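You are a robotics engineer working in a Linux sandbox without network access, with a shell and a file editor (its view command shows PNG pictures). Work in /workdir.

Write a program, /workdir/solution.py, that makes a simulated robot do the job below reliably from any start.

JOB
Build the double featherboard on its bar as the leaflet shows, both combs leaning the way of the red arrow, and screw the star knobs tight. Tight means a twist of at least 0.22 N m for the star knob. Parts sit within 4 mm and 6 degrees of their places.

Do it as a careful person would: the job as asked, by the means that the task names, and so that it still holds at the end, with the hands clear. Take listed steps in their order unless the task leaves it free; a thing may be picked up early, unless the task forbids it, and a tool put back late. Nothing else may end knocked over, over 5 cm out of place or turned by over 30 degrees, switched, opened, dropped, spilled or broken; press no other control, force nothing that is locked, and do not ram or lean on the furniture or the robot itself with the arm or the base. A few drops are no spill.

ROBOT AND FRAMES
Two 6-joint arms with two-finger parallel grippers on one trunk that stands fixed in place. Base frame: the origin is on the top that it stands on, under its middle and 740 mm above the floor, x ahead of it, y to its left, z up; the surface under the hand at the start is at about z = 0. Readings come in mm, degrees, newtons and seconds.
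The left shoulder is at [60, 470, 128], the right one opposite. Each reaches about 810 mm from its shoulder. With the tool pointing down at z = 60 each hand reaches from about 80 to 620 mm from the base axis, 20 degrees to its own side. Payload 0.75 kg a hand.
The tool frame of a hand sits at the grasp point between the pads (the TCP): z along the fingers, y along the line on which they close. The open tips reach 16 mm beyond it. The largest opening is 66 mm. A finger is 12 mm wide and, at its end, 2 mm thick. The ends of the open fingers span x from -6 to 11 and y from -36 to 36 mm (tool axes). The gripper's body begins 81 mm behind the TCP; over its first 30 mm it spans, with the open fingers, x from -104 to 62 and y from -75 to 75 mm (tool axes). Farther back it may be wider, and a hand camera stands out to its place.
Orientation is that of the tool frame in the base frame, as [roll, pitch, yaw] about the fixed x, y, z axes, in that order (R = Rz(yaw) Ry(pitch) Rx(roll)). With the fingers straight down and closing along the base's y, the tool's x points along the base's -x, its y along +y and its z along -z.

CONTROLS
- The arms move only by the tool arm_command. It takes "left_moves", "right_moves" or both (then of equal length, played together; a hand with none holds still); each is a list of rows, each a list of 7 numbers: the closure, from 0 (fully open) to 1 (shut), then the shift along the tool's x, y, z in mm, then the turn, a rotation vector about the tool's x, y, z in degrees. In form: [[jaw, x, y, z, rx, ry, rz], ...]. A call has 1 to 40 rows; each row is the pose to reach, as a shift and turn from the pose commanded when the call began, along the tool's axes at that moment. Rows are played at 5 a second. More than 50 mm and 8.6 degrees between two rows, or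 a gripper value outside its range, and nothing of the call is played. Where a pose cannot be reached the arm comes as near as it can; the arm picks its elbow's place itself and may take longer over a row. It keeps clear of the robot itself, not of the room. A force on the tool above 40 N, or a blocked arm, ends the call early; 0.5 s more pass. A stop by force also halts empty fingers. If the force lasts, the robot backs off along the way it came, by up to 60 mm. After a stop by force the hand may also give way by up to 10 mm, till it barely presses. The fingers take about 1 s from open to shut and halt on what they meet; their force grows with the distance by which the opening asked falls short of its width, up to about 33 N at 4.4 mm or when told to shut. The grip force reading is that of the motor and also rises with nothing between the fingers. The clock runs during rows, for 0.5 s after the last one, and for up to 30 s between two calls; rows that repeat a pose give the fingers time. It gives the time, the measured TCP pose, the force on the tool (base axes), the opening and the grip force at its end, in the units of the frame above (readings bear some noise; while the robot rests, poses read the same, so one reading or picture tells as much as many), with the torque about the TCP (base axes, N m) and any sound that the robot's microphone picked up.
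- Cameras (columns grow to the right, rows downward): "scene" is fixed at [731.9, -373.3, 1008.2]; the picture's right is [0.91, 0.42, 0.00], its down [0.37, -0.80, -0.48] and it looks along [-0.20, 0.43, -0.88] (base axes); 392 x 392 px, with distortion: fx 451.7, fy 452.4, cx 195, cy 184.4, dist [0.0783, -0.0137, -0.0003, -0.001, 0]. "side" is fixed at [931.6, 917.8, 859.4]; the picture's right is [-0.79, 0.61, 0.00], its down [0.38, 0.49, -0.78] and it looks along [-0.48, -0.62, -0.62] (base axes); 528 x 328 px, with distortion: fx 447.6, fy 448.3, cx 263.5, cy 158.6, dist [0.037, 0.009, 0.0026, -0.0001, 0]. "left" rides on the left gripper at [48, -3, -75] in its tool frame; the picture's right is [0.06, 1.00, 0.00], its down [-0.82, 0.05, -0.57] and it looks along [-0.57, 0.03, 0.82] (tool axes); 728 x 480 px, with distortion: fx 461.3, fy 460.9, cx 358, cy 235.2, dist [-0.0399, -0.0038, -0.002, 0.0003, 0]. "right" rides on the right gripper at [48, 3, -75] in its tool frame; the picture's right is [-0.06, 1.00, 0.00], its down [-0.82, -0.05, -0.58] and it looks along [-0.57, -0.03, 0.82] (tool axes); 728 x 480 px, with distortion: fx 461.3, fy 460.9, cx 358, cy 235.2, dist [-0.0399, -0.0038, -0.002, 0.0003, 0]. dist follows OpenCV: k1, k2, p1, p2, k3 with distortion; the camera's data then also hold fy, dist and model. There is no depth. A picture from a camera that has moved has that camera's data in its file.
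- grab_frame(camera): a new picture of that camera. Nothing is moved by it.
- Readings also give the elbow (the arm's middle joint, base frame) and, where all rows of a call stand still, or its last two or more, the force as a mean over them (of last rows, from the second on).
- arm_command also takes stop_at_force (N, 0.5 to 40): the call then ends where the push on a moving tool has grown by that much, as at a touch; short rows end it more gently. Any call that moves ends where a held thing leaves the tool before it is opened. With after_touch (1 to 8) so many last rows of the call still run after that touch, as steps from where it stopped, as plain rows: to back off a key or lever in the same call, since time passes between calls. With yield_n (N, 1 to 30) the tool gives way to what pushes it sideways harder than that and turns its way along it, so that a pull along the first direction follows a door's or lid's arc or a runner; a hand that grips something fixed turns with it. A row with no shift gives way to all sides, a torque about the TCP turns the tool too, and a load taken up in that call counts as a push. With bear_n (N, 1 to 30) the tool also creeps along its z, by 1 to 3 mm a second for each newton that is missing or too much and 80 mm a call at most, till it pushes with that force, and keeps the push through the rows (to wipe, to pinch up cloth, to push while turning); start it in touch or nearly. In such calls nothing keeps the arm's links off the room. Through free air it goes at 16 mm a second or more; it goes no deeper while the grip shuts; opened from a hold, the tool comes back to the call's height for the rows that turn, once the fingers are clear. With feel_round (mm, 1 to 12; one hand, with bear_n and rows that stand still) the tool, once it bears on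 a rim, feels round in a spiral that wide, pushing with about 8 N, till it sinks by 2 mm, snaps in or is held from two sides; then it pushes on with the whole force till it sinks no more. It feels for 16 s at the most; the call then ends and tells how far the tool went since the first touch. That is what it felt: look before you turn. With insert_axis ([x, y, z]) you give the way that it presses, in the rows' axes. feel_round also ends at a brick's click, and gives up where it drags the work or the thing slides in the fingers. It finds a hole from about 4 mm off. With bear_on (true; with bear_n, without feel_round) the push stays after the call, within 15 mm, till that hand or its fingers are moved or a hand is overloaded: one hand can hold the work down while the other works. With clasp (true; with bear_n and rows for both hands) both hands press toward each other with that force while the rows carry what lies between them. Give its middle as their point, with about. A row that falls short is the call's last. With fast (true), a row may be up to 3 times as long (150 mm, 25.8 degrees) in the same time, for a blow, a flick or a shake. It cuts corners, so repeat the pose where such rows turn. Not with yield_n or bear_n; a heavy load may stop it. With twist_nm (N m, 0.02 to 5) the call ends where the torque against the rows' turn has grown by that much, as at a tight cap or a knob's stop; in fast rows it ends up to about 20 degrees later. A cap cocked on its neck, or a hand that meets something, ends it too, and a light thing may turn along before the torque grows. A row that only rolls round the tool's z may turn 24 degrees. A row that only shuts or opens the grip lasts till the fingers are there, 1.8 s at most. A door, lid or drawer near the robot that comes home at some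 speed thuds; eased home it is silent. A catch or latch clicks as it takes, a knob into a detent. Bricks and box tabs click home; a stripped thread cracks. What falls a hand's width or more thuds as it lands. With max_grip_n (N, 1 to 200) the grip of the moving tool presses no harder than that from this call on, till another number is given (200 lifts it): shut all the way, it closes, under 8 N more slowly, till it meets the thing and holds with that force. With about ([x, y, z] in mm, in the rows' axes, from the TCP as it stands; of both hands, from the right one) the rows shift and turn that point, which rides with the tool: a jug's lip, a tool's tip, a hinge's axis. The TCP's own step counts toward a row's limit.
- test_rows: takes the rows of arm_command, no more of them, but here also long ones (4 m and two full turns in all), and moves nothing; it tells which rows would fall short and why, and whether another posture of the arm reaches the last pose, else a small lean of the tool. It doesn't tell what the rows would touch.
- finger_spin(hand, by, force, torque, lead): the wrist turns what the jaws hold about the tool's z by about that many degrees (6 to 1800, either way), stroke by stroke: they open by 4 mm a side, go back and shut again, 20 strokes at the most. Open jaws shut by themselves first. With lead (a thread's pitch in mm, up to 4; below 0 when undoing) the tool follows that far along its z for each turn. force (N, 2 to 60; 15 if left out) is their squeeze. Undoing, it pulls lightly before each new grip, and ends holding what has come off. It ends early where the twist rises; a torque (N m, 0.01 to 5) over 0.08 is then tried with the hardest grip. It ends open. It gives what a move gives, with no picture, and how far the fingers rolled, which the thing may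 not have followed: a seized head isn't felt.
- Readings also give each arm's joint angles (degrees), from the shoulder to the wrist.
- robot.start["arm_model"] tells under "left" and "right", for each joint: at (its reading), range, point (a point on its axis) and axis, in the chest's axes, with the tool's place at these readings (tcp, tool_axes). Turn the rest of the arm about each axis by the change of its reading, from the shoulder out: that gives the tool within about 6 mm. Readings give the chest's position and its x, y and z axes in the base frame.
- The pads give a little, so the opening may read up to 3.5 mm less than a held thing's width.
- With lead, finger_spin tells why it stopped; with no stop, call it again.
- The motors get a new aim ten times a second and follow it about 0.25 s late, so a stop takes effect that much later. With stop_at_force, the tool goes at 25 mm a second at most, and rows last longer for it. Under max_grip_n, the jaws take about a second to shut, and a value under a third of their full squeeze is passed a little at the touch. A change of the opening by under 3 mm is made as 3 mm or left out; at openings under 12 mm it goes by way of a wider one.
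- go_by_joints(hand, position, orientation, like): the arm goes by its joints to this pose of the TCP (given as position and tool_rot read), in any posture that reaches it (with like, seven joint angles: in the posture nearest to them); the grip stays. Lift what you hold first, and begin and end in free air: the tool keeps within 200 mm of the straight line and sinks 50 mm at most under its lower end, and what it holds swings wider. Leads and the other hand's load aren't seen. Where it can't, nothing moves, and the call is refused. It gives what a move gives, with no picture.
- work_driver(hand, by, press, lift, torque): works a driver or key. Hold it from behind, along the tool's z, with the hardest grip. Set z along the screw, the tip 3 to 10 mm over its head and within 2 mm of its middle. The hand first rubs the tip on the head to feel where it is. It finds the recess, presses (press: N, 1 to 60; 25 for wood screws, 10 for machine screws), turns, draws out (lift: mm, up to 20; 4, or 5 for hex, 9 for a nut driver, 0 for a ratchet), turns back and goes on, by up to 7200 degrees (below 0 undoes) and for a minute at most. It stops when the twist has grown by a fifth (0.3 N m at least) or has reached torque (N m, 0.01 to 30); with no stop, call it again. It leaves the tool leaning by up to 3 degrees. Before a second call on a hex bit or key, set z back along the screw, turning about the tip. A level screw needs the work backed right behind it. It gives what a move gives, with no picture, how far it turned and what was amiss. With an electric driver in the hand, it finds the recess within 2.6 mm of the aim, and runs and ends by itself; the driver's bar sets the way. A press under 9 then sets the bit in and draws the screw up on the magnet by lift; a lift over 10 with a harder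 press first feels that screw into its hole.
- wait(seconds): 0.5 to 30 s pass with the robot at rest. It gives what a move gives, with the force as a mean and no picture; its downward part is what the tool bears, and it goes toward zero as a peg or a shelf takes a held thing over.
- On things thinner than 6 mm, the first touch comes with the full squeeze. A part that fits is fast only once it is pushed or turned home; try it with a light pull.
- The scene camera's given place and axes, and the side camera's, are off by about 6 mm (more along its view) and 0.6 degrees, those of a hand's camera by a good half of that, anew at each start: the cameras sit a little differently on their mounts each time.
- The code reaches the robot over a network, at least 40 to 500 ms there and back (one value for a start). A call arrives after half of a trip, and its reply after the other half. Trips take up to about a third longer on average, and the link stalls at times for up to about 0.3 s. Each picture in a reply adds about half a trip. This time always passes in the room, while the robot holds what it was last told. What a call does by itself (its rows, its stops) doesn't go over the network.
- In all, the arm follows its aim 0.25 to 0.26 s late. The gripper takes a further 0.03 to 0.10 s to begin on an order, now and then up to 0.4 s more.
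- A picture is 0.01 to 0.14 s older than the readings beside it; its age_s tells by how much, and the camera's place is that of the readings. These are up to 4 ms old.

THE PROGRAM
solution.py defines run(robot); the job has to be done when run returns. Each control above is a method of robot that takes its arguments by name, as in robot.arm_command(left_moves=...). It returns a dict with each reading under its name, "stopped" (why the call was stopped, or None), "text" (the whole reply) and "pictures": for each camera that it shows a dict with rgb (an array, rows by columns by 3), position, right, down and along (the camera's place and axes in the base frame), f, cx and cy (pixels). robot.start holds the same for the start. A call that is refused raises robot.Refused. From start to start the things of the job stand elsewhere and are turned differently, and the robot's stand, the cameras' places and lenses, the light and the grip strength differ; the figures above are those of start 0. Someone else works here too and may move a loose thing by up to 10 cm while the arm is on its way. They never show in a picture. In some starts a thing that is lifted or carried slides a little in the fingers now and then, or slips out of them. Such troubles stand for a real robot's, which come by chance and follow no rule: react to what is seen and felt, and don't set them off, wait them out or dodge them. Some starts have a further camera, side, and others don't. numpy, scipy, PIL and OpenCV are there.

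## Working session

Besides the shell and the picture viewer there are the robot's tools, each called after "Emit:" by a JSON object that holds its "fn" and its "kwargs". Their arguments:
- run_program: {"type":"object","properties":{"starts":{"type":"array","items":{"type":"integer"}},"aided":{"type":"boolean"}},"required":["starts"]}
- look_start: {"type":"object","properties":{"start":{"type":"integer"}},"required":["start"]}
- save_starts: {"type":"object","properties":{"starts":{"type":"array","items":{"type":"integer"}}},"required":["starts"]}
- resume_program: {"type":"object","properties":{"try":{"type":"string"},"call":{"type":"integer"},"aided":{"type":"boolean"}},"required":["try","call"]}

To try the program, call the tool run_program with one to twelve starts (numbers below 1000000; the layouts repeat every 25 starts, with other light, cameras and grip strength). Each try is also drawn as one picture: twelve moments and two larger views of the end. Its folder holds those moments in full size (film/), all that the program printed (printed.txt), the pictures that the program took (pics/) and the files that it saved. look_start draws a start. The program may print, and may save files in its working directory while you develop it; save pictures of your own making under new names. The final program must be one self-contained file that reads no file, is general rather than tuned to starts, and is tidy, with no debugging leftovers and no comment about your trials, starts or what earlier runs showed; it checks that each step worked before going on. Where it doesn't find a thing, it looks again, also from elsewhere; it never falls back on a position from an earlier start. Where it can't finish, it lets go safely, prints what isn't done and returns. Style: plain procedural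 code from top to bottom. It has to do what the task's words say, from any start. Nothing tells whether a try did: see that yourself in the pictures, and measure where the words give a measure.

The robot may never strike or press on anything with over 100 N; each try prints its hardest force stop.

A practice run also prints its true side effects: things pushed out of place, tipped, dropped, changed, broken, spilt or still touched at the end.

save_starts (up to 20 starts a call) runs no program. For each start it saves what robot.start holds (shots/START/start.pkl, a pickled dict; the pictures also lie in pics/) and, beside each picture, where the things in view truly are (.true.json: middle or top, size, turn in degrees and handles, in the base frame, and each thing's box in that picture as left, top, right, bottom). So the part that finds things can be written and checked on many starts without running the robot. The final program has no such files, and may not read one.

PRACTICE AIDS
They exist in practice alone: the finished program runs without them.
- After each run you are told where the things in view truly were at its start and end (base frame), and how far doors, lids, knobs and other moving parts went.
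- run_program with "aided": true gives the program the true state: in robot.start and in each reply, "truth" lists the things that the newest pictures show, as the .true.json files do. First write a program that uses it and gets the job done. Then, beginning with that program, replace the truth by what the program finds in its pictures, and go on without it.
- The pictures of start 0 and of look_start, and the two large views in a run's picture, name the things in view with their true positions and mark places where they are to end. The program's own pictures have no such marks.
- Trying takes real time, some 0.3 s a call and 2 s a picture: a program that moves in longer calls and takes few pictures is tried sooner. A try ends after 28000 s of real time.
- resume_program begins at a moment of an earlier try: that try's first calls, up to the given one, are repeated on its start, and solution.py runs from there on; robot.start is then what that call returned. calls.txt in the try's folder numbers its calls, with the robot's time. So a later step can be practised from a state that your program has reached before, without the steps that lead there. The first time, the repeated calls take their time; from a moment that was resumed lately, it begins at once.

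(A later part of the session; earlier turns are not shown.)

View /workdir/view/m.png

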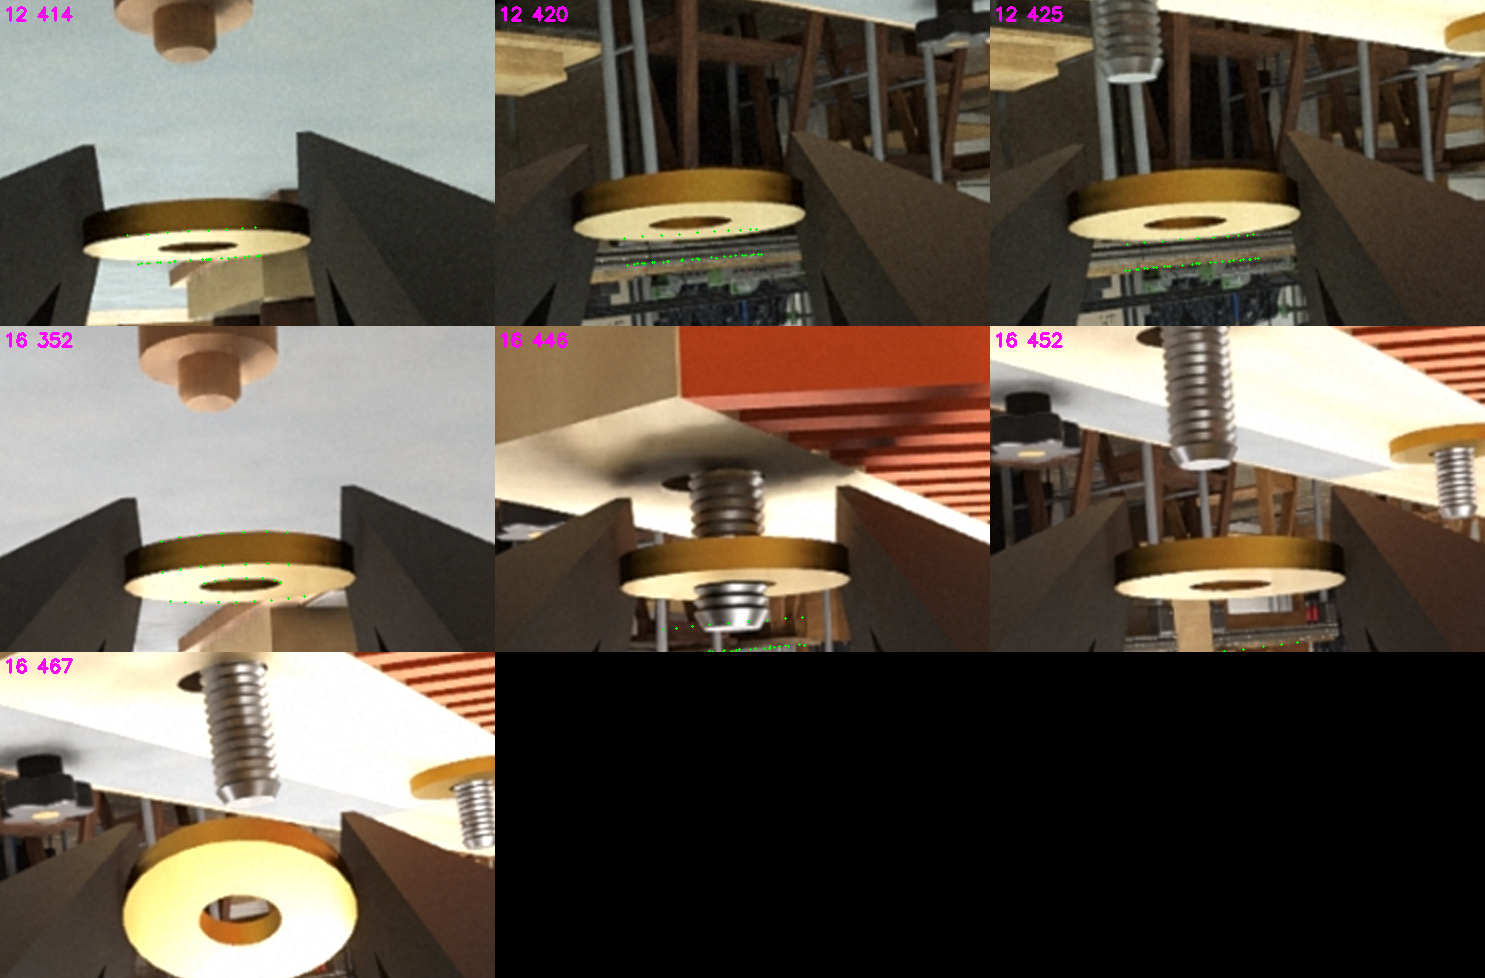

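```bash
cd /workdir; wc -l src/*.py; cat src/a_kin.py src/b_move.py
```

```text
   139 src/a_kin.py
    91 src/b_move.py
   255 src/c_see.py
    79 src/d_fit.py
   254 src/e_map.py
   209 src/f_plan.py
   126 src/g_look.py
   331 src/h_job.py
    29 src/x_data.py
    24 src/x_e1.py
   106 src/x_e10.py
    46 src/x_e2.py
    71 src/x_e3.py
    55 src/x_e4.py
    49 src/x_e5.py
    13 src/x_e6.py
    14 src/x_e7.py
    91 src/x_e8.py
    24 src/x_e9.py
    38 src/x_ident.py
    53 src/x_ident2.py
    16 src/x_leaf.py
    98 src/z_dev.py
  2211 total
import cv2
import numpy as np
from scipy.linalg import block_diag

HANDS = ("left", "right")
UP = np.array([0.0, 0.0, 1.0])
ARM = {}


# ---------------------------------------------------------------- poses

def rot(v):
    """Rotation matrix of a rotation vector in degrees."""
    return cv2.Rodrigues(np.radians(np.asarray(v, float)))[0]


def rotvec(R):
    """Rotation vector, in degrees, of a rotation matrix."""
    w = np.array([R[2, 1] - R[1, 2], R[0, 2] - R[2, 0], R[1, 0] - R[0, 1]]) / 2
    sine, cosine = np.linalg.norm(w), (np.trace(R) - 1) / 2
    if cosine < -0.9:
        return np.degrees(cv2.Rodrigues(np.ascontiguousarray(R))[0].ravel())
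    return np.degrees(w * (np.arctan2(sine, cosine) / sine if sine > 1e-12 else 1))


def frame(p=(0, 0, 0), turn=(0, 0, 0)):
    """4 x 4 pose from a place and a rotation vector."""
    T = np.eye(4)
    T[:3, :3], T[:3, 3] = rot(turn), p
    return T


def inverse(T):
    out = np.eye(4)
    out[:3, :3], out[:3, 3] = T[:3, :3].T, -T[:3, :3].T @ T[:3, 3]
    return out


def apply(T, points):
    return np.asarray(points, float) @ T[:3, :3].T + T[:3, 3]


def shifted(T, d):
    return frame(d) @ T


def raised(T, dz):
    return frame((0, 0, dz)) @ T


def between(A, B, t):
    """The pose a share t of the way from A to B."""
    T = A @ frame(turn=t * rotvec(A[:3, :3].T @ B[:3, :3]))
    T[:3, 3] = A[:3, 3] + t * (B[:3, 3] - A[:3, 3])
    return T


def bearing(v):
    return np.degrees(np.arctan2(v[1], v[0]))


def wrap(angle, period=360):
    return (angle + period / 2) % period - period / 2


def leaning(p, heading, lean, roll=0):
    """Tool pose at p whose fingers point down, leaning forward along a heading."""
    return frame(p, (0, 0, heading)) @ frame(turn=(0, 180 - lean, 0)) @ frame(turn=(0, 0, roll))


# ---------------------------------------------------------------- kinematics

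def set_up_arm(hand, start):
    model = start["arm_model"][hand]
    points = np.array(model["point"]) + start["chest position"]
    upper = points[3] - points[1]
    ARM[hand] = {
        "shoulder": points[1],
        "lengths": (np.linalg.norm(upper), np.linalg.norm(points[5] - points[3]),
                    np.linalg.norm(np.array(model["tcp"]) - model["point"][5])),
        "bend": np.degrees(np.arctan2(np.hypot(*upper[:2]), upper[2])) - model["at"][1],
        "error": np.zeros(18),
        "jaw": 0.0,
        "load": None,
        "engaged": False,
        "mount": inverse(read_pose(hand, start)) @ camera_pose(start["pictures"][hand]),
    }
    note(hand, start)


def links(hand, q):
    """Elbow, wrist and tool pose at joint angles q (signs as on the right arm)."""
    arm = ARM[hand]
    upper, fore, tool = arm["lengths"]
    swing = rot((0, 0, q[0]))
    elbow = arm["shoulder"] + swing @ rot((0, q[1] + arm["bend"], 0))[:, 2] * upper
    R = swing @ rot((0, q[1] + q[2] - 90, 0))
    wrist = elbow + R[:, 0] * fore
    T = np.eye(4)
    T[:3, :3] = R @ rot((q[3], 0, 0)) @ rot((0, q[4] + 90, 0)) @ rot((0, 0, q[5]))
    T[:3, 3] = wrist + T[:3, 2] * tool
    return elbow, wrist, T


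def joints_for(hand, T):
    """Joint angles, elbow up, for a tool pose; the arm stretches toward one out of reach."""
    arm = ARM[hand]
    upper, fore, tool = arm["lengths"]
    w = T[:3, 3] - T[:3, 2] * tool - arm["shoulder"]
    span = min(np.linalg.norm(w), upper + fore - 1e-6)
    rise = np.degrees(np.arctan2(w[2], np.hypot(w[0], w[1])))
    at_shoulder = np.degrees(np.arccos((upper ** 2 + span ** 2 - fore ** 2) / (2 * upper * span)))
    at_elbow = np.degrees(np.arccos((upper ** 2 + fore ** 2 - span ** 2) / (2 * upper * fore)))
    q = [bearing(w), 90 - rise - at_shoulder - arm["bend"], 180 - at_elbow + arm["bend"]]
    M = (rot((0, 0, q[0])) @ rot((0, q[1] + q[2] - 90, 0))).T @ T[:3, :3] @ rot((0, -90, 0))
    wrist = np.arctan2(M[1, 0], -M[2, 0]), np.arccos(np.clip(M[0, 0], -1, 1)), np.arctan2(M[0, 1], M[0, 2])
    return np.r_[q, np.degrees(wrist)]


def read_pose(hand, reply):
    roll, pitch, yaw = reply[hand + "_tool_rot"]
    return (frame(reply[hand + "_position"], (0, 0, yaw)) @ frame(turn=(0, pitch, 0))
            @ frame(turn=(roll, 0, 0)))


def foot_shift(hand, error):
    """How the arm's foot is off, from the error vector: joint zeros, foot, camera mount."""
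    shoulder = ARM[hand]["shoulder"]
    return frame(shoulder + error[6:9], error[9:12]) @ frame(-shoulder)


def true_pose(hand, q, error=None):
    error = ARM[hand]["error"] if error is None else error
    return foot_shift(hand, error) @ links(hand, q + error[:6])[2]


def joints_for_true(hand, T):
    error = ARM[hand]["error"]
    return joints_for(hand, inverse(foot_shift(hand, error)) @ T) - error[:6]


# ---------------------------------------------------------------- moving

# Degrees by which each joint's aim may change before friction lets the joint follow.
BAND = np.array([0.3, 0.72, 0.45, 0.15, 0.15, 0.32])


def sag(hand, q):
    """Degrees by which each joint's aim has to lead to bear the arm's weight."""
    elbow, _, T = links(hand, q)
    out = rot((0, 0, q[0]))[:, 0]
    reach, tilt = (elbow - ARM[hand]["shoulder"]) @ out / 300, T[:3, 2] @ out
    return np.array([0, -0.55 - 0.87 * reach - 0.2 * tilt, -0.7 - 0.14 * tilt, 0, 0.05 - 0.3 * tilt, 0])


def note(hand, reply):
    ARM[hand].update(q=joints_for(hand, read_pose(hand, reply)), width=reply[hand + "_grip_width"], reply=reply)


def where(hand):
    return true_pose(hand, ARM[hand]["q"])


def goal(hand):
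    return true_pose(hand, ARM[hand]["goal"])


def anchor(robot, hand, q):
    """Go to joint angles q in such a way that the commanded pose is known exactly."""
    arm, aim = ARM[hand], q + sag(hand, q)
    T = links(hand, aim)[2]
    arm.update(aim=arm["q"], goal=arm["q"], push=np.zeros(6))
    angles = np.degrees([np.arctan2(T[2, 1], T[2, 2]), -np.arcsin(T[2, 0]), np.arctan2(T[1, 0], T[0, 0])])
    note(hand, robot.go_by_joints(hand=hand, position=T[:3, 3].tolist(), orientation=angles.tolist(),
                                  like=list(arm["reply"][hand + "_joint angles"])))
    arm.update(aim=aim, goal=q)


def play(robot, hand, aims):
    """Play joint aims as rows of tool poses."""
    arm = ARM[hand]
    for first in range(0, len(aims), 40):
        back = inverse(links(hand, arm["aim"])[2])
        steps = [back @ links(hand, q)[2] for q in aims[first:first + 40]]
        rows = [[arm["jaw"], *T[:3, 3].tolist(), *rotvec(T[:3, :3]).tolist()] for T in steps]
        reply = robot.arm_command(**{hand + "_moves": rows})
        note(hand, reply)
        arm["aim"] = aims[first + len(rows) - 1]
        if reply["stopped"]:
            anchor(robot, hand, arm["q"])
            raise RuntimeError(f"the {hand} arm was stopped: {reply['stopped']}")


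def follow(robot, hand, qs):
    """Lead the joints along qs, against weight and friction."""
    arm, aims = ARM[hand], []
    for q in qs:
        arm["push"], arm["goal"] = np.clip(arm["push"] + (q - arm["goal"]) * 8, -0.8, 0.8), q
        aims.append(q + sag(hand, q) + arm["push"] * BAND)
    play(robot, hand, aims)


def joint_line(a, b):
    n = int(np.ceil(max(np.abs(b - a)[:3].sum() / 2.4, np.abs(b - a).sum() / 6)))
    return [a + (b - a) * k / n for k in range(1, n + 1)]


def glide(robot, hand, T, step=12):
    """Go straight to a tool pose, in rows of so many millimetres."""
    A = goal(hand)
    gap = gap_between(A, T)
    n = int(np.ceil(max(np.linalg.norm(gap[:3]) / step, np.linalg.norm(gap[3:]) / 5, 1)))
    follow(robot, hand, [joints_for_true(hand, between(A, T, k / n)) for k in range(1, n + 1)])


def creep(robot, hand, poses, offset, point=(0, 0, 0)):
    """Go through close-set poses; gives the offset in the aim that keeps a point of the tool on course."""
    for T in poses:
        glide(robot, hand, shifted(T, offset), 4)
        offset = offset + 0.5 * np.clip(apply(T, point) - apply(where(hand), point), -4, 4)
    return offset


def stay(robot, hand, rows=2):
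    play(robot, hand, [ARM[hand]["aim"]] * rows)


def set_jaw(robot, hand, opening, rows=3):
    ARM[hand]["jaw"] = float(1 - opening / 66)
    stay(robot, hand, rows)
```

```bash
cd /workdir; cat src/c_see.py src/d_fit.py
```

```text
# ---------------------------------------------------------------- shapes
# A thing's frame lies in the middle of its foot, z up. The bar's x follows the red arrow,
# a comb's teeth stand on its +y side and lean along +x, and a knob has a lobe along +y.

def circle(r, z, at=(0, 0), n=24):
    a = (np.arange(n) + 0.5) * 2 * np.pi / n
    return np.c_[at[0] + r * np.cos(a), at[1] + r * np.sin(a), np.full(n, z)]


def star_radius(points):
    return 17.2 + 2.8 * np.cos(5 * np.arctan2(points[..., 0], points[..., 1]))


def star(z):
    unit = circle(1, 0, n=60)
    return unit * star_radius(unit)[:, None] + [0, 0, z]


def box(x0, x1, y0, y1, z):
    return np.array([[x0, y0, z], [x1, y0, z], [x1, y1, z], [x0, y1, z]], float)


def prism(top, foot):
    return np.vstack([top, top * [1, 1, 0] + [0, 0, foot]])


STUD, STUD_TOP, SLOT_Y = 45, 80, -6.8
ARROW = np.array([[75.3, -2.5, 9.6], [87.3, -2.5, 9.6], [87.3, -6.9, 9.6], [96.8, 0, 9.6],
                  [87.3, 6.9, 9.6], [87.3, 2.5, 9.6], [75.3, 2.5, 9.6]])
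TEETH = np.array([[-70, 7.3, 18], [58, 7.3, 18], [70, 29, 18], [-58, 29, 18]])
LOBES = [prism(np.roll(star(22), -9 - 12 * k, 0)[:12], 10) for k in range(5)]

# Convex pieces of each kind with their colours; the first one gives the main colour.
SOLIDS = {
    "mat": [("mat", prism(box(-430, 430, -170, 170, 0), -1))],
    "leaflet": [("paper", np.vstack([box(-210, 210, 56, 58, 265), box(-210, 210, -96, -94, 0)])),
                (None, prism(box(-210, 210, -96, 96, 1), 0))],
    "bar": [("wood", prism(box(-110.4, 110.4, -24, 24, 8.1), 0)), (None, prism(box(-100, 100, -9.5, 9.5, 9), 8)),
            ("red", prism(ARROW[[0, 2, 3, 4, 6]] * [1, 0.7, 1], 8))]
    + [(None, prism(circle(4, STUD_TOP, (x, 0), 8), 9)) for x in (-STUD, STUD)],
    "comb": [("red", prism(TEETH, 0)), ("ash", prism(box(-70.2, 70.2, -29, 7.3, 18), 0))],
    "spacer": [("walnut", prism(circle(14, 18), 0))],
    "washer": [("brass", prism(circle(12, 3), 0))],
    "peg": [("wood", prism(circle(8, 15), 0))],
    "knob": [("black", prism(circle(14, 22), 10)), ("black", prism(circle(9, 10), 0))]
    + [("black", lobe) for lobe in LOBES] + [("warm", prism(circle(5.5, 22.3), 21))],
}


def along(corners, step, closed=True):
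    """Points along a polygon, each with its direction."""
    out = []
    for a, b in zip(corners, np.roll(corners, -1, 0) if closed else corners[1:]):
        length = np.linalg.norm(b - a)
        n = max(1, int(length / step))
        out.append(np.c_[a + np.outer((np.arange(n) + 0.5) / n, b - a), np.tile((b - a) / length, (n, 1))])
    return np.vstack(out)


def rim(loop):
    """The points of a smooth loop, each with its direction."""
    d = np.roll(loop, -1, 0) - np.roll(loop, 1, 0)
    return np.c_[loop, d / np.linalg.norm(d, axis=1)[:, None]]


def facing(edge, eye, side):
    """That part of an edge whose wall faces the eye (side 1) or turns away from it (side -1)."""
    d = eye[:2] - edge[:, :2]
    return edge[side * (edge[:, 4] * d[:, 0] - edge[:, 3] * d[:, 1]) > 0.15 * np.linalg.norm(d, axis=1)]


def flanks(r, z0, z1, eye, at=(0, 0)):
    """The two outlines of an upright cylinder."""
    d = eye[:2] - at
    spread = np.degrees(np.arccos(min(1, r / np.linalg.norm(d))))
    feet = [rot((0, 0, bearing(d) + s * spread))[:, 0] * r + [*at, 0] for s in (-1, 1)]
    return np.vstack([along(np.array([p + z0 * UP, p + z1 * UP]), 3, False) for p in feet])


def star_outline(eye, rounding=2.4):
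    """Where the rounded edges of a knob's star turn away from the eye."""
    edge = np.vstack([facing(rim(star(16.05)), eye, side) for side in (-1, 1)])
    out, ray = np.cross(edge[:, 3:], UP), eye - edge[:, :3]
    normal = (ray[:, 2:] * out - np.sum(ray * out, 1)[:, None] * UP) * np.sign(eye[2] - 16.05)
    normal /= np.linalg.norm(normal, axis=1)[:, None]
    edge[:, :3] += rounding * (normal - out) + (5.95 - rounding) * np.sign(normal[:, 2:]) * UP
    return edge


def contour(kind, eye):
    """The sharp edges that a thing shows to an eye, both in the thing's frame."""
    if kind == "spacer":
        return np.vstack([rim(circle(4.2, 18, n=16)), facing(rim(circle(13.75, 17.75, n=36)), eye, -1),
                          facing(rim(circle(13.75, 0.25, n=36)), eye, 1), flanks(14, 2, 16, eye)])
    if kind == "washer":
        fine = [facing(rim(circle(12, 0, n=36)), eye, 1), facing(rim(circle(4.3, 3, n=16)), eye, 1)]
        return np.vstack([rim(circle(12, 3, n=36))] + fine * int(np.linalg.norm(eye) < 130))
    if kind == "knob":
        walls = np.vstack([star_outline(eye), facing(rim(circle(8.95, 0)), eye, 1)])
        rays = (eye - walls[:, :3]) / (eye[2] - walls[:, 2:3])
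        cuts = np.stack([walls[:, :3] + rays * (z - walls[:, 2:3]) for z in (11, 13, 16, 19, 21)])
        buried = (np.linalg.norm(cuts[..., :2], axis=2) < star_radius(cuts) - 0.7).any(0)
        return np.vstack([rim(circle(5.5, 22.4)), walls[~buried]])
    if kind == "tip":
        return np.vstack([rim(circle(3, 0, n=20)), facing(rim(circle(3.95, -1.6, n=16)), eye, 1),
                          flanks(3.95, -11, -1.6, eye)])
    if kind == "comb":
        slots = [circle(4.2, 18, (x, SLOT_Y)) for x in (-STUD, STUD)]
        return np.vstack([along(box(-70.2, 70.2, -29, 7.3, 18), 5)]
                         + [rim(s) + np.outer(np.sign(s[:, 1] - SLOT_Y), [0, 1.45, 0, 0, 0, 0]) for s in slots])
    return np.vstack([facing(along(box(-110.4, 110.4, -24, 24, 8.1), 5), eye, -1), along(ARROW, 3)]
                     + [flanks(r, z0, z1, eye, (x, 0)) for x in (-STUD, STUD)
                        for r, z0, z1 in ((3.8, 14, 48), (4, 52, 76))])


def finger(side, width, margin):
    """Hull of a finger in the tool frame."""
    rings = [(16 + margin, 6, 4), (-45, 27, 32), (-58, 22, 60)]
    return np.vstack([box(-x - margin, x + margin, width / 2 - margin, width / 2 + y + margin, z)
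                      for z, x, y in rings]) * [1, side, 1]


# ---------------------------------------------------------------- pictures

def camera_pose(shot):
    T = frame(shot["position"])
    u, _, v = np.linalg.svd(np.array([shot["right"], shot["down"], shot["along"]]).T)
    T[:3, :3] = u @ v
    return T


def project(pic, points):
    """Pixels of points given in the camera's frame."""
    x, y = np.moveaxis(points[..., :2] / np.maximum(points[..., 2:], 5), -1, 0)
    k1, k2, p1, p2, k3 = pic["dist"]
    r2 = np.minimum(x * x + y * y, 1.5)
    gain = 1 + r2 * (k1 + r2 * (k2 + r2 * k3))
    a, b = np.clip(x, -1, 1), np.clip(y, -1, 1)
    return np.stack([pic["cx"] + pic["f"] * (x * gain + 2 * p1 * a * b + p2 * (r2 + 2 * a * a)),
                     pic["cy"] + pic["fy"] * (y * gain + 2 * p2 * a * b + p1 * (r2 + 2 * b * b))], -1)


def pixels(pic, points):
    return project(pic, apply(inverse(pic["eye"]), points))


def sample(image, at, outside=0):
    at = np.asarray(at, np.float32).reshape(len(at), -1, 2)
    return cv2.remap(image, at, None, cv2.INTER_LINEAR, borderValue=(outside,) * 4)


def in_front(points, near=25):
    """The corners of that part of a convex piece that lies in front of a camera."""
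    ahead, behind = points[points[:, 2] >= near, None], points[None, points[:, 2] < near]
    cuts = ahead + (behind - ahead) * (ahead[..., 2:] - near) / (ahead[..., 2:] - behind[..., 2:])
    return np.vstack([ahead[:, 0], cuts.reshape(-1, 3)])


def cover(pic, things):
    """For each pixel the height of the highest of these things, or of the hand, that lies over it."""
    heights, back = np.full(pic["rgb"].shape[:2], -99, np.float32), inverse(pic["eye"])
    pieces = [apply(thing["pose"], solid) for thing in things for _, solid in SOLIDS[thing["kind"]]]
    pieces = sorted([(p[:, 2].max(), p) for p in pieces], key=lambda piece: piece[0])
    for top, piece in pieces + [(999, p) for p in pic["fingers"]]:
        corners = in_front(apply(back, piece), 5 if top == 999 else 25)
        if len(corners):
            hull = cv2.convexHull(np.clip(project(pic, corners), -20000, 20000).round().astype(np.int32))
            cv2.fillConvexPoly(heights, hull, float(top))
            cv2.polylines(heights, [hull], True, float(top), 7 if pic["fingers"] else 2)
    return heights


def ramp(value, low, high):
    return np.clip((value - low) / (high - low), 0, 1)


def tell_colours(pic, ground, things):
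    """How much each pixel looks like each material, judged against the mat's colour at these points."""
    logs = np.log(cv2.GaussianBlur(pic["rgb"].astype(np.float32), (0, 0), 0.6) + 10)
    at = pixels(pic, ground)
    seen = sample(logs, at)[sample(cover(pic, things), at, 999) < 0]
    grey = np.median(seen, 0) if len(seen) > 20 else np.full(3, np.log(180), np.float32)
    r, g, b = np.moveaxis(logs - grey, -1, 0)
    light, redder, warmer = (r + g + b) / 3, r - g, g - b
    glare = float(np.log(265) - grey.mean())
    white = ramp(light, min(0.5 * glare, 0.15), min(0.85 * glare, 0.3))
    tint = np.abs(redder) + np.abs(warmer)
    pic["colours"] = {
        "mat": ramp(tint, 0.25, 0.12) * ramp(light, 0.25, 0.15) * ramp(light, -0.7, -0.4),
        "paper": white * ramp(tint, 0.28, 0.16),
        "wood": np.maximum(white, ramp(tint, 0.1, 0.2) * ramp(light, -0.2, -0.05) * ramp(redder, 0.4, 0.3)),
        "ash": ramp(light, min(0.3 * glare, 0.05), min(0.6 * glare, 0.2)) * ramp(redder, 0.19, 0.13),
        "red": np.maximum(ramp(redder, 0.25, 0.45), ramp(redder - warmer, 0.1, 0.3)),
        "walnut": ramp(redder, 0.08, 0.16) * ramp(redder, 0.55, 0.4) * ramp(light, 0, -0.12)
        * ramp(warmer - redder, 0.18, 0.05),
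        "brass": np.maximum(white, ramp(warmer - redder, 0.08, 0.22)),
        "black": ramp(light, -0.1, -0.55) * ramp(tint, 0.4, 0.24),
        "warm": np.maximum(white, ramp(warmer, 0.08, 0.22)),
    }


# ---------------------------------------------------------------- finding things by colour

def stencil(kind, T, eye, pixel):
    """Which colour a thing at T shows where, as cast from the eye onto the level of its foot."""
    pieces = sorted([(colour, apply(T, solid)) for colour, solid in SOLIDS[kind]], key=lambda p: p[1][:, 2].max())
    cast = [((eye + (p - eye) * ((eye[2] - T[2, 3]) / np.maximum(eye[2] - p[:, 2:], 5)))[:, :2] - T[:2, 3]) / pixel
            for _, p in pieces]
    corner = np.floor(np.vstack(cast).min(0)) - 6
    labels = np.zeros((np.vstack(cast).max(0) - corner + 7).astype(int)[::-1], np.uint8)
    colours = list(dict.fromkeys(colour for colour, _ in SOLIDS[kind]))
    for lids in (False, True):
        for (colour, p), spots in zip(pieces, cast):
            spots = spots[p[:, 2] > p[:, 2].mean()] if lids else spots
            shaded = colour in ("wood", "ash") and not lids
            hull = cv2.convexHull(((spots - corner) * 16).round().astype(np.int32))
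            cv2.fillConvexPoly(labels, hull, 99 if shaded else colours.index(colour) + 1, shift=4)
    gap = cv2.distanceTransform((labels != 1).astype(np.uint8), cv2.DIST_L2, 3)
    around = (labels == 0) & (gap < 5)
    masks = [(colours[0], around)] + [(colour, labels == k + 1) for k, colour in enumerate(colours) if colour]
    masks += [("mat", around)] * {"knob": 1, "spacer": 1, "washer": 2}.get(kind, 0)
    return corner, [(colour, np.float32(mask / mask.sum())) for colour, mask in masks if mask.any()]


def seek(pic, kind, poses, reach, pixel, heights, least=0.5):
    """Best match of a kind, shifted by up to reach from one of the poses: its score and its pose."""
    origin, n = poses[0][:3, 3], np.ceil(np.ones(2) * reach / pixel).astype(int)
    stencils = [stencil(kind, T, pic["eye"][:3, 3], pixel) for T in poses]
    low = np.min([corner for corner, _ in stencils], 0) - n
    high = np.max([corner + masks[0][1].shape[::-1] for corner, masks in stencils], 0) + n
    x, y = np.meshgrid(np.arange(low[0], high[0]), np.arange(low[1], high[1]))
    at = pixels(pic, origin + np.stack([x, y, 0 * x], -1) * pixel)
    free = np.float32(sample(heights, at, 999) < origin[2] + 1)
    wanted = {colour for _, masks in stencils for colour, _ in masks}
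    maps = {colour: sample(pic["colours"][colour], at) * free for colour in wanted}
    best = 0, poses[0]
    for T, (corner, masks) in zip(poses, stencils):
        (x0, y0), (rows, columns) = (corner - n - low).astype(int), masks[0][1].shape + 2 * n[::-1]
        window = np.s_[y0:y0 + rows, x0:x0 + columns]
        shown = [cv2.matchTemplate(free[window], weights, cv2.TM_CCORR) for _, weights in masks]
        shares = [cv2.matchTemplate(maps[colour][window], weights, cv2.TM_CCORR) / np.maximum(part, least)
                  for (colour, weights), part in zip(masks, shown)]
        score = (shares[1] - shares[0]) * np.minimum(shown[0] / least, 1)
        for share, part in zip(shares[2:], shown[2:]):
            score *= 0.4 + 0.6 * np.minimum(1.3 * share + 0.7 * ramp(part, least, 0), 1)
        _, top, _, spot = cv2.minMaxLoc(cv2.GaussianBlur(score, (0, 0), 0.7))
        if top > best[0]:
            best = top, shifted(T, [*(spot - n) * pixel, 0])
    return best


def turned(T, angles):
    return [frame(T[:3, 3], (0, 0, a)) @ frame(-T[:3, 3]) @ T for a in angles]


# ---------------------------------------------------------------- measuring things by their edges

def gap_between(A, B):
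    """Shift and turn from pose A to pose B, along the axes of A."""
    D = inverse(A) @ B
    return np.r_[D[:3, 3], rotvec(D[:3, :3])]


def moved_by(T, step):
    return T @ frame(step[:3], step[3:])


def clear_edges(pic, kind, T, heights):
    """The contour points that nothing hides, their pixels and normals, and their share of all."""
    edge = contour(kind, apply(inverse(T), pic["eye"][:3, 3]))
    points = apply(T, edge[:, :3])
    at = pixels(pic, points)
    ahead = pixels(pic, apply(T, edge[:, :3] + 0.1 * edge[:, 3:])) - at
    normals = ahead[:, ::-1] * [-1, 1] / (np.linalg.norm(ahead, axis=1)[:, None] + 1e-9)
    clear = sample(heights, at, 999)[:, 0] < points[:, 2] + 1
    clear &= apply(inverse(pic["eye"]), points)[:, 2] > 20
    return edge[clear, :3], at[clear], normals[clear], clear.mean()


def nearest_edges(pic, at, normals, reach):
    """How far along each normal the likeliest edge lies, and whether there is one."""
    steps = np.arange(-reach - 1, reach + 1.1, 0.5)
    lines = at[:, None] + steps[:, None] * normals[:, None]
    profile = sum(sample(pic["smooth"], lines + k * (normals[:, None, ::-1] * [1, -1])) for k in (-1, 0, 1)) / 3
    slope, steps = np.linalg.norm(profile[:, 2:] - profile[:, :-2], axis=2), steps[2:-2]
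    peaks = (slope[:, 1:-1] >= slope[:, 2:]) & (slope[:, 1:-1] > slope[:, :-2]) & (slope[:, 1:-1] > 4)
    best = np.argmax(peaks * np.minimum(slope[:, 1:-1], 30) * np.exp(-(steps / reach) ** 2), 1)
    rows = np.arange(len(at))
    a, b, c = slope[rows, best], slope[rows, best + 1], slope[rows, best + 2]
    return steps[best] + 0.25 * (a - c) / np.minimum(a - 2 * b + c, -1e-6), peaks[rows, best]


def fit_edges(pic, kind, T, sigma, heights, reaches=(8, 5, 3, 2)):
    """Fit a thing's contour to the picture, from a pose T that is known to within sigma.

    Gives the pose, the picture's own evidence about it (a quadratic cost), and how many
    of the contour's clear points found their edge.
    """
    start, back, prior = T, inverse(pic["eye"]), np.diag(1 / np.square(sigma))
    for reach in reaches:
        points, at, normals, _ = clear_edges(pic, kind, T, heights)
        if len(points) < 12:
            return None
        offsets, found = nearest_edges(pic, at, normals, reach)
        base = project(pic, apply(back @ T, points))
        J = np.stack([np.sum((project(pic, apply(back @ moved_by(T, d), points)) - base) * normals, 1)
                      for d in np.eye(6) * 0.01], 1) / 0.01
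        step = np.zeros(6)
        for scale in reach * np.array([2, 0.7, 0.3, 0.25]):
            weights = found / (1 + ((offsets - J @ step) / scale) ** 2) / 0.5 ** 2
            A = J.T @ (J * weights[:, None])
            step = np.linalg.solve(A + prior, J.T @ (weights * offsets) - prior @ gap_between(start, T))
        T, left = moved_by(T, step), offsets - J @ step
    hits = np.sum(found * np.exp(-(left / 1.2) ** 2))
    return {"pose": T, "A": A, "b": J.T @ (weights * left), "hits": hits, "share": hits / len(points)}


def best_fit(pic, kind, starts, sigma, heights, reaches=(8, 5, 3, 2)):
    """The first good fit from these starting poses, or else the best one."""
    best = {"hits": 0, "share": 0}
    for T in starts:
        fit = fit_edges(pic, kind, T, sigma, heights, reaches)
        if fit and fit["hits"] > 1.1 * best["hits"]:
            best = fit
        if best["share"] > 0.8:
            break
    return best


def grid(firsts, seconds):
    """All pairs of these numbers, the smallest first."""
    return sorted([(a, b) for a in firsts for b in seconds], key=np.linalg.norm)
```

```bash
cd /workdir; cat src/h_job.py
```

```text
# ---------------------------------------------------------------- handling parts

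# The leaflet's steps: the kind, the height of its foot over the mat, and the height at which it is let go.
STEPS = [("comb", 9.6, 9.6), ("spacer", 27.6, 27.6), ("comb", 45.6, 45.6), ("washer", 63.6, 73), ("knob", 74, 74)]
NUDGES = [(0, 0), (0, 0), (0, 2), (0, -2), (2, 0), (-2, 0), (2, 2), (-2, -2), (2, -2), (-2, 2)]


def in_bar(T):
    return inverse(bar_pose()) @ T


def holds(hand, kind):
    return abs(ARM[hand]["width"] - GRIP[kind][3]) < 3


def load_pose(hand):
    return where(hand) @ ARM[hand]["load"]["pose"]


def check_load(robot, hand):
    """Measure how the part lies in the fingers."""
    pic, load = look(robot, hand), ARM[hand]["load"]
    if not holds(hand, load["kind"]):
        raise RuntimeError(f"a {load['kind']} has left the fingers")
    tool, heights = true_pose(hand, pic["view"]["q"]), cover(dict(pic, fingers=pic["fingers"][:2]), of_kind("bar"))
    starts = [tool @ frame((x, 0, z)) @ load["pose"] for x, z in grid(range(-9, 10, 3), range(-6, 7, 3))]
    fit = best_fit(pic, load["kind"], starts, [3, 1, 3, 1, 5, 1.5], heights)
    if fit["share"] > 0.5:
        load["pose"] = inverse(tool) @ fit["pose"]
    return pic


def close_in(robot, hand, T):
    """Bring the open fingers down along the tool onto a grip; gives the offset in the aim."""
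    ARM[hand]["engaged"] = True
    offset = creep(robot, hand, [backed(T, by) for by in (44, 40, 36, 32, 28)], np.zeros(3))
    for by in (26, 24, 22):
        if abs(gap_between(T, where(hand))[1]) > 1:
            offset = creep(robot, hand, [backed(T, by)], offset)
    for by, allowed in ((20, 0), (16, 0), (12, 0), (8, 0), (4, 0), (0, 2), (0, 2), (0, 2.5), (0, 3), (0, 3.5)):
        offset = creep(robot, hand, [backed(T, by)], offset)
        miss = gap_between(backed(T, by), where(hand))[:3]
        if np.linalg.norm(miss) < allowed:
            return offset
        if miss[2] < -5 or np.linalg.norm(miss) > 9:
            break
    raise RuntimeError("something keeps the fingers from a grip")


def pick_up(robot, plan):
    """Take the part as planned; tells False if it is no longer where the plan has it."""
    hand, thing, kind = plan["hand"], plan["thing"], plan["thing"]["kind"]
    planned = thing["pose"] @ plan["spin"] @ plan["grip"]
    go(robot, hand, backed(planned), GRIP[kind][2])
    if not shows(look(robot, hand), thing) and not visit(robot, thing):
        forget(thing)
        return False
    P = thing["pose"] @ plan["spin"]
    if np.abs(gap_between(planned, P @ plan["grip"])).max() > 5:
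        return False
    go(robot, hand, backed(planned), GRIP[kind][2])
    close_in(robot, hand, P @ plan["grip"])
    if lies_flat(kind, P):
        glide(robot, hand, raised(goal(hand), -PINCH - 3), 2)
    set_jaw(robot, hand, 0, 5)
    if not holds(hand, kind):
        raise RuntimeError(f"the fingers have missed a {kind}")
    nominal = inverse(plan["grip"])
    slid = gap_between(nominal, inverse(where(hand)) @ P) * [1, 0, 1, 0, 1, 0]
    ARM[hand]["load"] = {"kind": kind, "pose": moved_by(nominal, slid)}
    forget(thing)
    if kind == "washer" and not lies_flat(kind, P):
        add("peg", frame((*P[:2, 3], MAT_TOP)), np.ones(6))
    glide(robot, hand, raised(goal(hand), 25), 5)
    check_load(robot, hand)
    return True


def let_go(robot, hand, opening):
    """Open the fingers and draw them back along the tool."""
    set_jaw(robot, hand, opening)
    ARM[hand]["load"], T = None, goal(hand)
    glide(robot, hand, backed(T, 20), 5)
    glide(robot, hand, backed(T))
    ARM[hand]["engaged"] = False


def set_down(robot, hand, P):
    """Lay the held part on the mat, or as near to it as the fingertips allow."""
    load = ARM[hand]["load"]
    P = raised(P, max(0, -apply(inverse(load["pose"]), FINGER)[:, 2].min()))
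    go(robot, hand, raised(P, 25) @ inverse(load["pose"]), 0)
    check_load(robot, hand)
    poses = [raised(P, z) @ inverse(load["pose"]) for z in (20, 16, 12, 8, 4, 1, -1)]
    creep(robot, hand, poses, np.zeros(3), load["pose"][:3, 3])
    at = load_pose(hand)
    let_go(robot, hand, GRIP[load["kind"]][2])
    add(load["kind"], frame((*at[:2, 3], MAT_TOP), (0, 0, bearing(at[:3, 0]))), [2, 2, 0.3, 0.1, 0.1, 3])
    look(robot, hand)


def holding_at(hand, S, z):
    """Tool pose that holds the part at pose S in the bar's frame, but at height z."""
    return to_bar(raised(S, z - S[2, 3])) @ inverse(ARM[hand]["load"]["pose"])


def stir(robot, hand, T, radius):
    """Rub round in two small circles, so that a chamfer can catch."""
    ring = [shifted(T, rot((0, 0, a))[:, 0] * radius) for a in range(60, 721, 60)]
    follow(robot, hand, [joints_for_true(hand, A) for A in ring + [raised(T, -1)]])


def find_studs(robot, hand, S):
    """Lower the held part onto the tips of the studs; gives the aim's offset if it has gone on, else None."""
    point = ARM[hand]["load"]["pose"][:3, 3]
    offset = creep(robot, hand, [holding_at(hand, S, STUD_TOP + z) for z in (24, 20, 16)], np.zeros(3), point)
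    sight_tip(check_load(robot, hand))
    point = ARM[hand]["load"]["pose"][:3, 3]
    offset = creep(robot, hand, [holding_at(hand, S, STUD_TOP + z) for z in (12, 9, 6, 3)], offset, point)
    for depth, radius in ((1, 0), (5, 0), (7, 0), (8, 2), (9, 3.5)):
        T = holding_at(hand, S, STUD_TOP - depth)
        if radius:
            stir(robot, hand, shifted(T, offset), radius)
        else:
            glide(robot, hand, shifted(T, offset), 2)
        if in_bar(load_pose(hand))[2, 3] < STUD_TOP - 3.5:
            check_load(robot, hand)
            return offset if in_bar(load_pose(hand))[2, 3] < STUD_TOP - 2.5 else None
        offset = offset + 0.5 * (apply(T, point) - apply(where(hand), point)) * [1, 1, 0]
    return None


def slide_on(robot, hand, S):
    """Slide the held part over the studs down to pose S in the bar's frame."""
    go(robot, hand, holding_at(hand, S, STUD_TOP + HOVER), 0)
    check_load(robot, hand)
    for nudge in NUDGES:
        offset = find_studs(robot, hand, shifted(S, (*nudge, 0)))
        if offset is not None:
            break
        glide(robot, hand, raised(goal(hand), 33), 4)
    else:
        raise RuntimeError(f"a {ARM[hand]['load']['kind']} does not go onto the studs")
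    T = shifted(holding_at(hand, S, S[2, 3] - 1), offset)
    glide(robot, hand, T, 3)
    for depth in (3, 6):
        if in_bar(load_pose(hand))[2, 3] > S[2, 3] + 2:
            stir(robot, hand, raised(T, -depth), 1.5)


def sits(robot, kind, place, height, yaw=0, hand=None):
    """Whether the pictures show a part in this place, where the map then holds it."""
    P = to_bar(frame((*place[:2, 3], height), (0, 0, yaw)))
    thing = add(kind, P, [0.6, 1.2, 0.3, 0.2, 0.2, 1.5] if kind == "comb" else [0.5, 0.5, 1, 0.5, 0.5, 4 if hand else 20])
    thing["place"] = place
    seen = hand and shows(look(robot, hand), thing) or visit(robot, thing)
    if seen and np.abs(gap_between(P, thing["pose"])[:3]).max() < 3:
        return True
    forget(thing)
    return False


def move_part(robot, kind, places, height):
    """Take a loose part to one of the places, or to a spot on the way there."""
    plan = plan_move(kind, loose(kind), places)
    hand = plan["hand"]
    if not pick_up(robot, plan):
        return
    if plan["place"] is None:
        set_down(robot, hand, to_bar(plan["to"]))
        return
    slide_on(robot, hand, plan["to"])
    yaw = bearing(in_bar(load_pose(hand))[:3, 0])
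    let_go(robot, hand, GRIP[kind][2])
    if not sits(robot, kind, plan["place"], height, yaw, hand):
        raise RuntimeError(f"a {kind} does not sit in its place")


def recover(robot):
    """Leave both hands empty and clear of the work."""
    for hand in HANDS:
        arm = ARM[hand]
        if arm["load"] and holds(hand, arm["load"]["kind"]):
            kind, walls, G = arm["load"]["kind"], obstacles(others(None)), inverse(arm["load"]["pose"])
            glide(robot, hand, raised(goal(hand), max(0, STUD_TOP + HOVER - in_bar(load_pose(hand))[2, 3])), 4)
            for spot in free_spots(kind, load_pose(hand)[:3, 3], walls):
                cost, P = min([(cost_of(hand, on_mat(raised(A, 10) @ G), GRIP[kind][2], walls), A)
                               for A in turned(spot, [0] if kind == "comb" else ANY_SPIN)], key=lambda o: o[0])
                if cost < 5:
                    set_down(robot, hand, P)
                    break
        elif arm["engaged"]:
            arm["goal"] = arm["q"]
            let_go(robot, hand, np.clip(arm["width"] + 14, 40, 66))


# ---------------------------------------------------------------- screwing

KNOB_HOME, PITCH = 66.5, 1.25
# Torque in N m, beyond the joints' friction, that is aimed at, and that will do where the grip gives way.
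TIGHT, TIGHT_ENOUGH = 0.4, 0.3


def twist(hand, foot):
    """The torque, in N m, with which the hand turns clockwise about the upright through a point."""
    reply = ARM[hand]["reply"]
    return reply[hand + "_wrist_torque"][2] + np.cross(where(hand)[:3, 3] - foot, reply[hand + "_wrist_force"])[2] / 1000


def sweep_round(robot, hand, grip, a, b, step):
    """Carry the tool round the stud from heading a to heading b."""
    headings = np.linspace(a, b, int(np.ceil(abs(b - a) / step)) + 1)[1:]
    follow(robot, hand, [joints_for_true(hand, grip(heading)) for heading in headings])


def stroke(robot, hand, foot, grip, start, end, frictions):
    """Turn the gripped knob while feeling the torque; tells whether it has come tight."""
    heading, extra, peak, width = start, 0, 0, ARM[hand]["width"]
    near_home = in_bar(frame(foot))[2, 3] < KNOB_HOME + 2
    while heading > end:
        to = max(end, heading - (4 if extra > 0.1 else 18 if near_home else 80))
        sweep_round(robot, hand, grip, heading, to, 2 if extra > 0.1 else 7)
        heading, extra = to, twist(hand, foot) - np.median(frictions)
        peak = max(peak, extra)
        if extra < 0.1:
            frictions.append(twist(hand, foot))
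        if extra > TIGHT or peak > TIGHT_ENOUGH and (extra < peak - 0.08 or abs(ARM[hand]["width"] - width) > 1.5):
            return True
    return False


def turn_knob(robot, knob, hand, lean, end, length, frictions):
    """Give a knob up to eight strokes and let go; tells whether it has come tight."""
    opening, offset = GRIP["knob"][2], None
    foot, yaw = np.r_[to_bar(knob["place"])[:2, 3], knob["pose"][2, 3]], bearing(knob["pose"][:3, 0])
    for _ in range(8):
        start = end + length + 6 - (end + length + 6 - yaw) % 36
        side = 1 if abs(wrap(start - yaw, 72)) < 18 else -1
        if offset is None:
            glide(robot, hand, backed(knob_grip(foot, start, lean, side)))
            offset = close_in(robot, hand, knob_grip(foot, start, lean, side)) * UP
        else:
            sweep_round(robot, hand, lambda h: knob_grip(foot + offset, h, lean, side), end, start, 7)
        set_jaw(robot, hand, 0)
        if not holds(hand, "knob"):
            raise RuntimeError("the fingers have missed a knob")
        tight = stroke(robot, hand, foot, lambda h: knob_grip(foot + offset - 1.5 * UP, h, lean, side),
                       start, end, frictions)
        gone = wrap(start - bearing((where(hand) @ inverse(knob_grip(foot, 0, lean, side)))[:3, 0]))
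        yaw, foot = yaw - gone, foot - UP * PITCH * gone / 360
        put(knob, frame(foot, (0, 0, yaw)), [0.4, 0.4, 1, 0.5, 0.5, 4])
        if tight:
            break
        set_jaw(robot, hand, opening, 2)
    let_go(robot, hand, opening)
    return tight


def screw_tight(robot, knob):
    """Screw a knob down its stud until it is tight, and see that it has come home."""
    hand, lean, end, length = plan_strokes(knob)
    frictions, tight = [0.07] * 5, False
    go(robot, hand, backed(knob_grip(knob["pose"][:3, 3], end + length, lean, 1)), GRIP["knob"][2])
    for _ in range(12):
        if not shows(look(robot, hand), knob) or np.abs(in_bar(knob["pose"]) - knob["place"])[:2, 3].max() > 3:
            del knob["view"]
            raise RuntimeError("a knob is not to be seen on its stud")
        if tight and in_bar(knob["pose"])[2, 3] < KNOB_HOME + 1.5:
            knob["tight"] = True
            return
        tight = turn_knob(robot, knob, hand, lean, end, length, frictions)
    raise RuntimeError("a knob does not come home")


# ---------------------------------------------------------------- the job

def do_step(robot, kind, height, release):
    """Fit the one comb or the two other parts of a step; a knob is screwed tight at once."""
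    places = [frame((x, -SLOT_Y * (kind == "comb"), release)) for x in ((0,) if kind == "comb" else (STUD, -STUD))]
    upset, troubles = False, []
    for _ in range(24):
        try:
            if upset:
                recover(robot)
            empty = [S for S in places if not any(np.array_equal(thing.get("place"), S) for thing in of_kind(kind))]
            if upset and len(of_kind(kind)) < STOCK[kind]:
                empty = [S for S in empty if not sits(robot, kind, S, height)]
            upset = False
            find(robot, kind)
            slack = [knob for knob in of_kind("knob") if "place" in knob and "tight" not in knob]
            if slack:
                screw_tight(robot, slack[0])
            elif empty:
                move_part(robot, kind, empty, height)
            else:
                return
        except (RuntimeError, robot.Refused) as trouble:
            print("Trouble:", trouble)
            upset, troubles = True, troubles + [str(trouble)]
            if troubles.count(troubles[-1]) > 5:
                break
            for thing in loose(kind):
                thing.pop("view", None)
    raise RuntimeError(f"a {kind} could not be fitted")


def run(robot):
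    for store in (THINGS, MARKS, VIEWS):
        store.clear()
    DOUBT["all"] = np.diag(np.tile(ERROR_SIGMA, 2) ** 2)
    for hand in HANDS:
        set_up_arm(hand, robot.start)
    try:
        for hand in HANDS:
            anchor(robot, hand, parked(hand))
        survey(robot)
        for step in STEPS:
            do_step(robot, *step)
        print("The featherboard is built and both knobs are tight.")
    except (RuntimeError, robot.Refused) as trouble:
        print("Not done:", trouble)
    for _ in range(3):
        try:
            recover(robot)
            for hand in HANDS:
                park(robot, hand)
            return
        except (RuntimeError, robot.Refused) as trouble:
            print("Trouble in drawing the hands back:", trouble)
```

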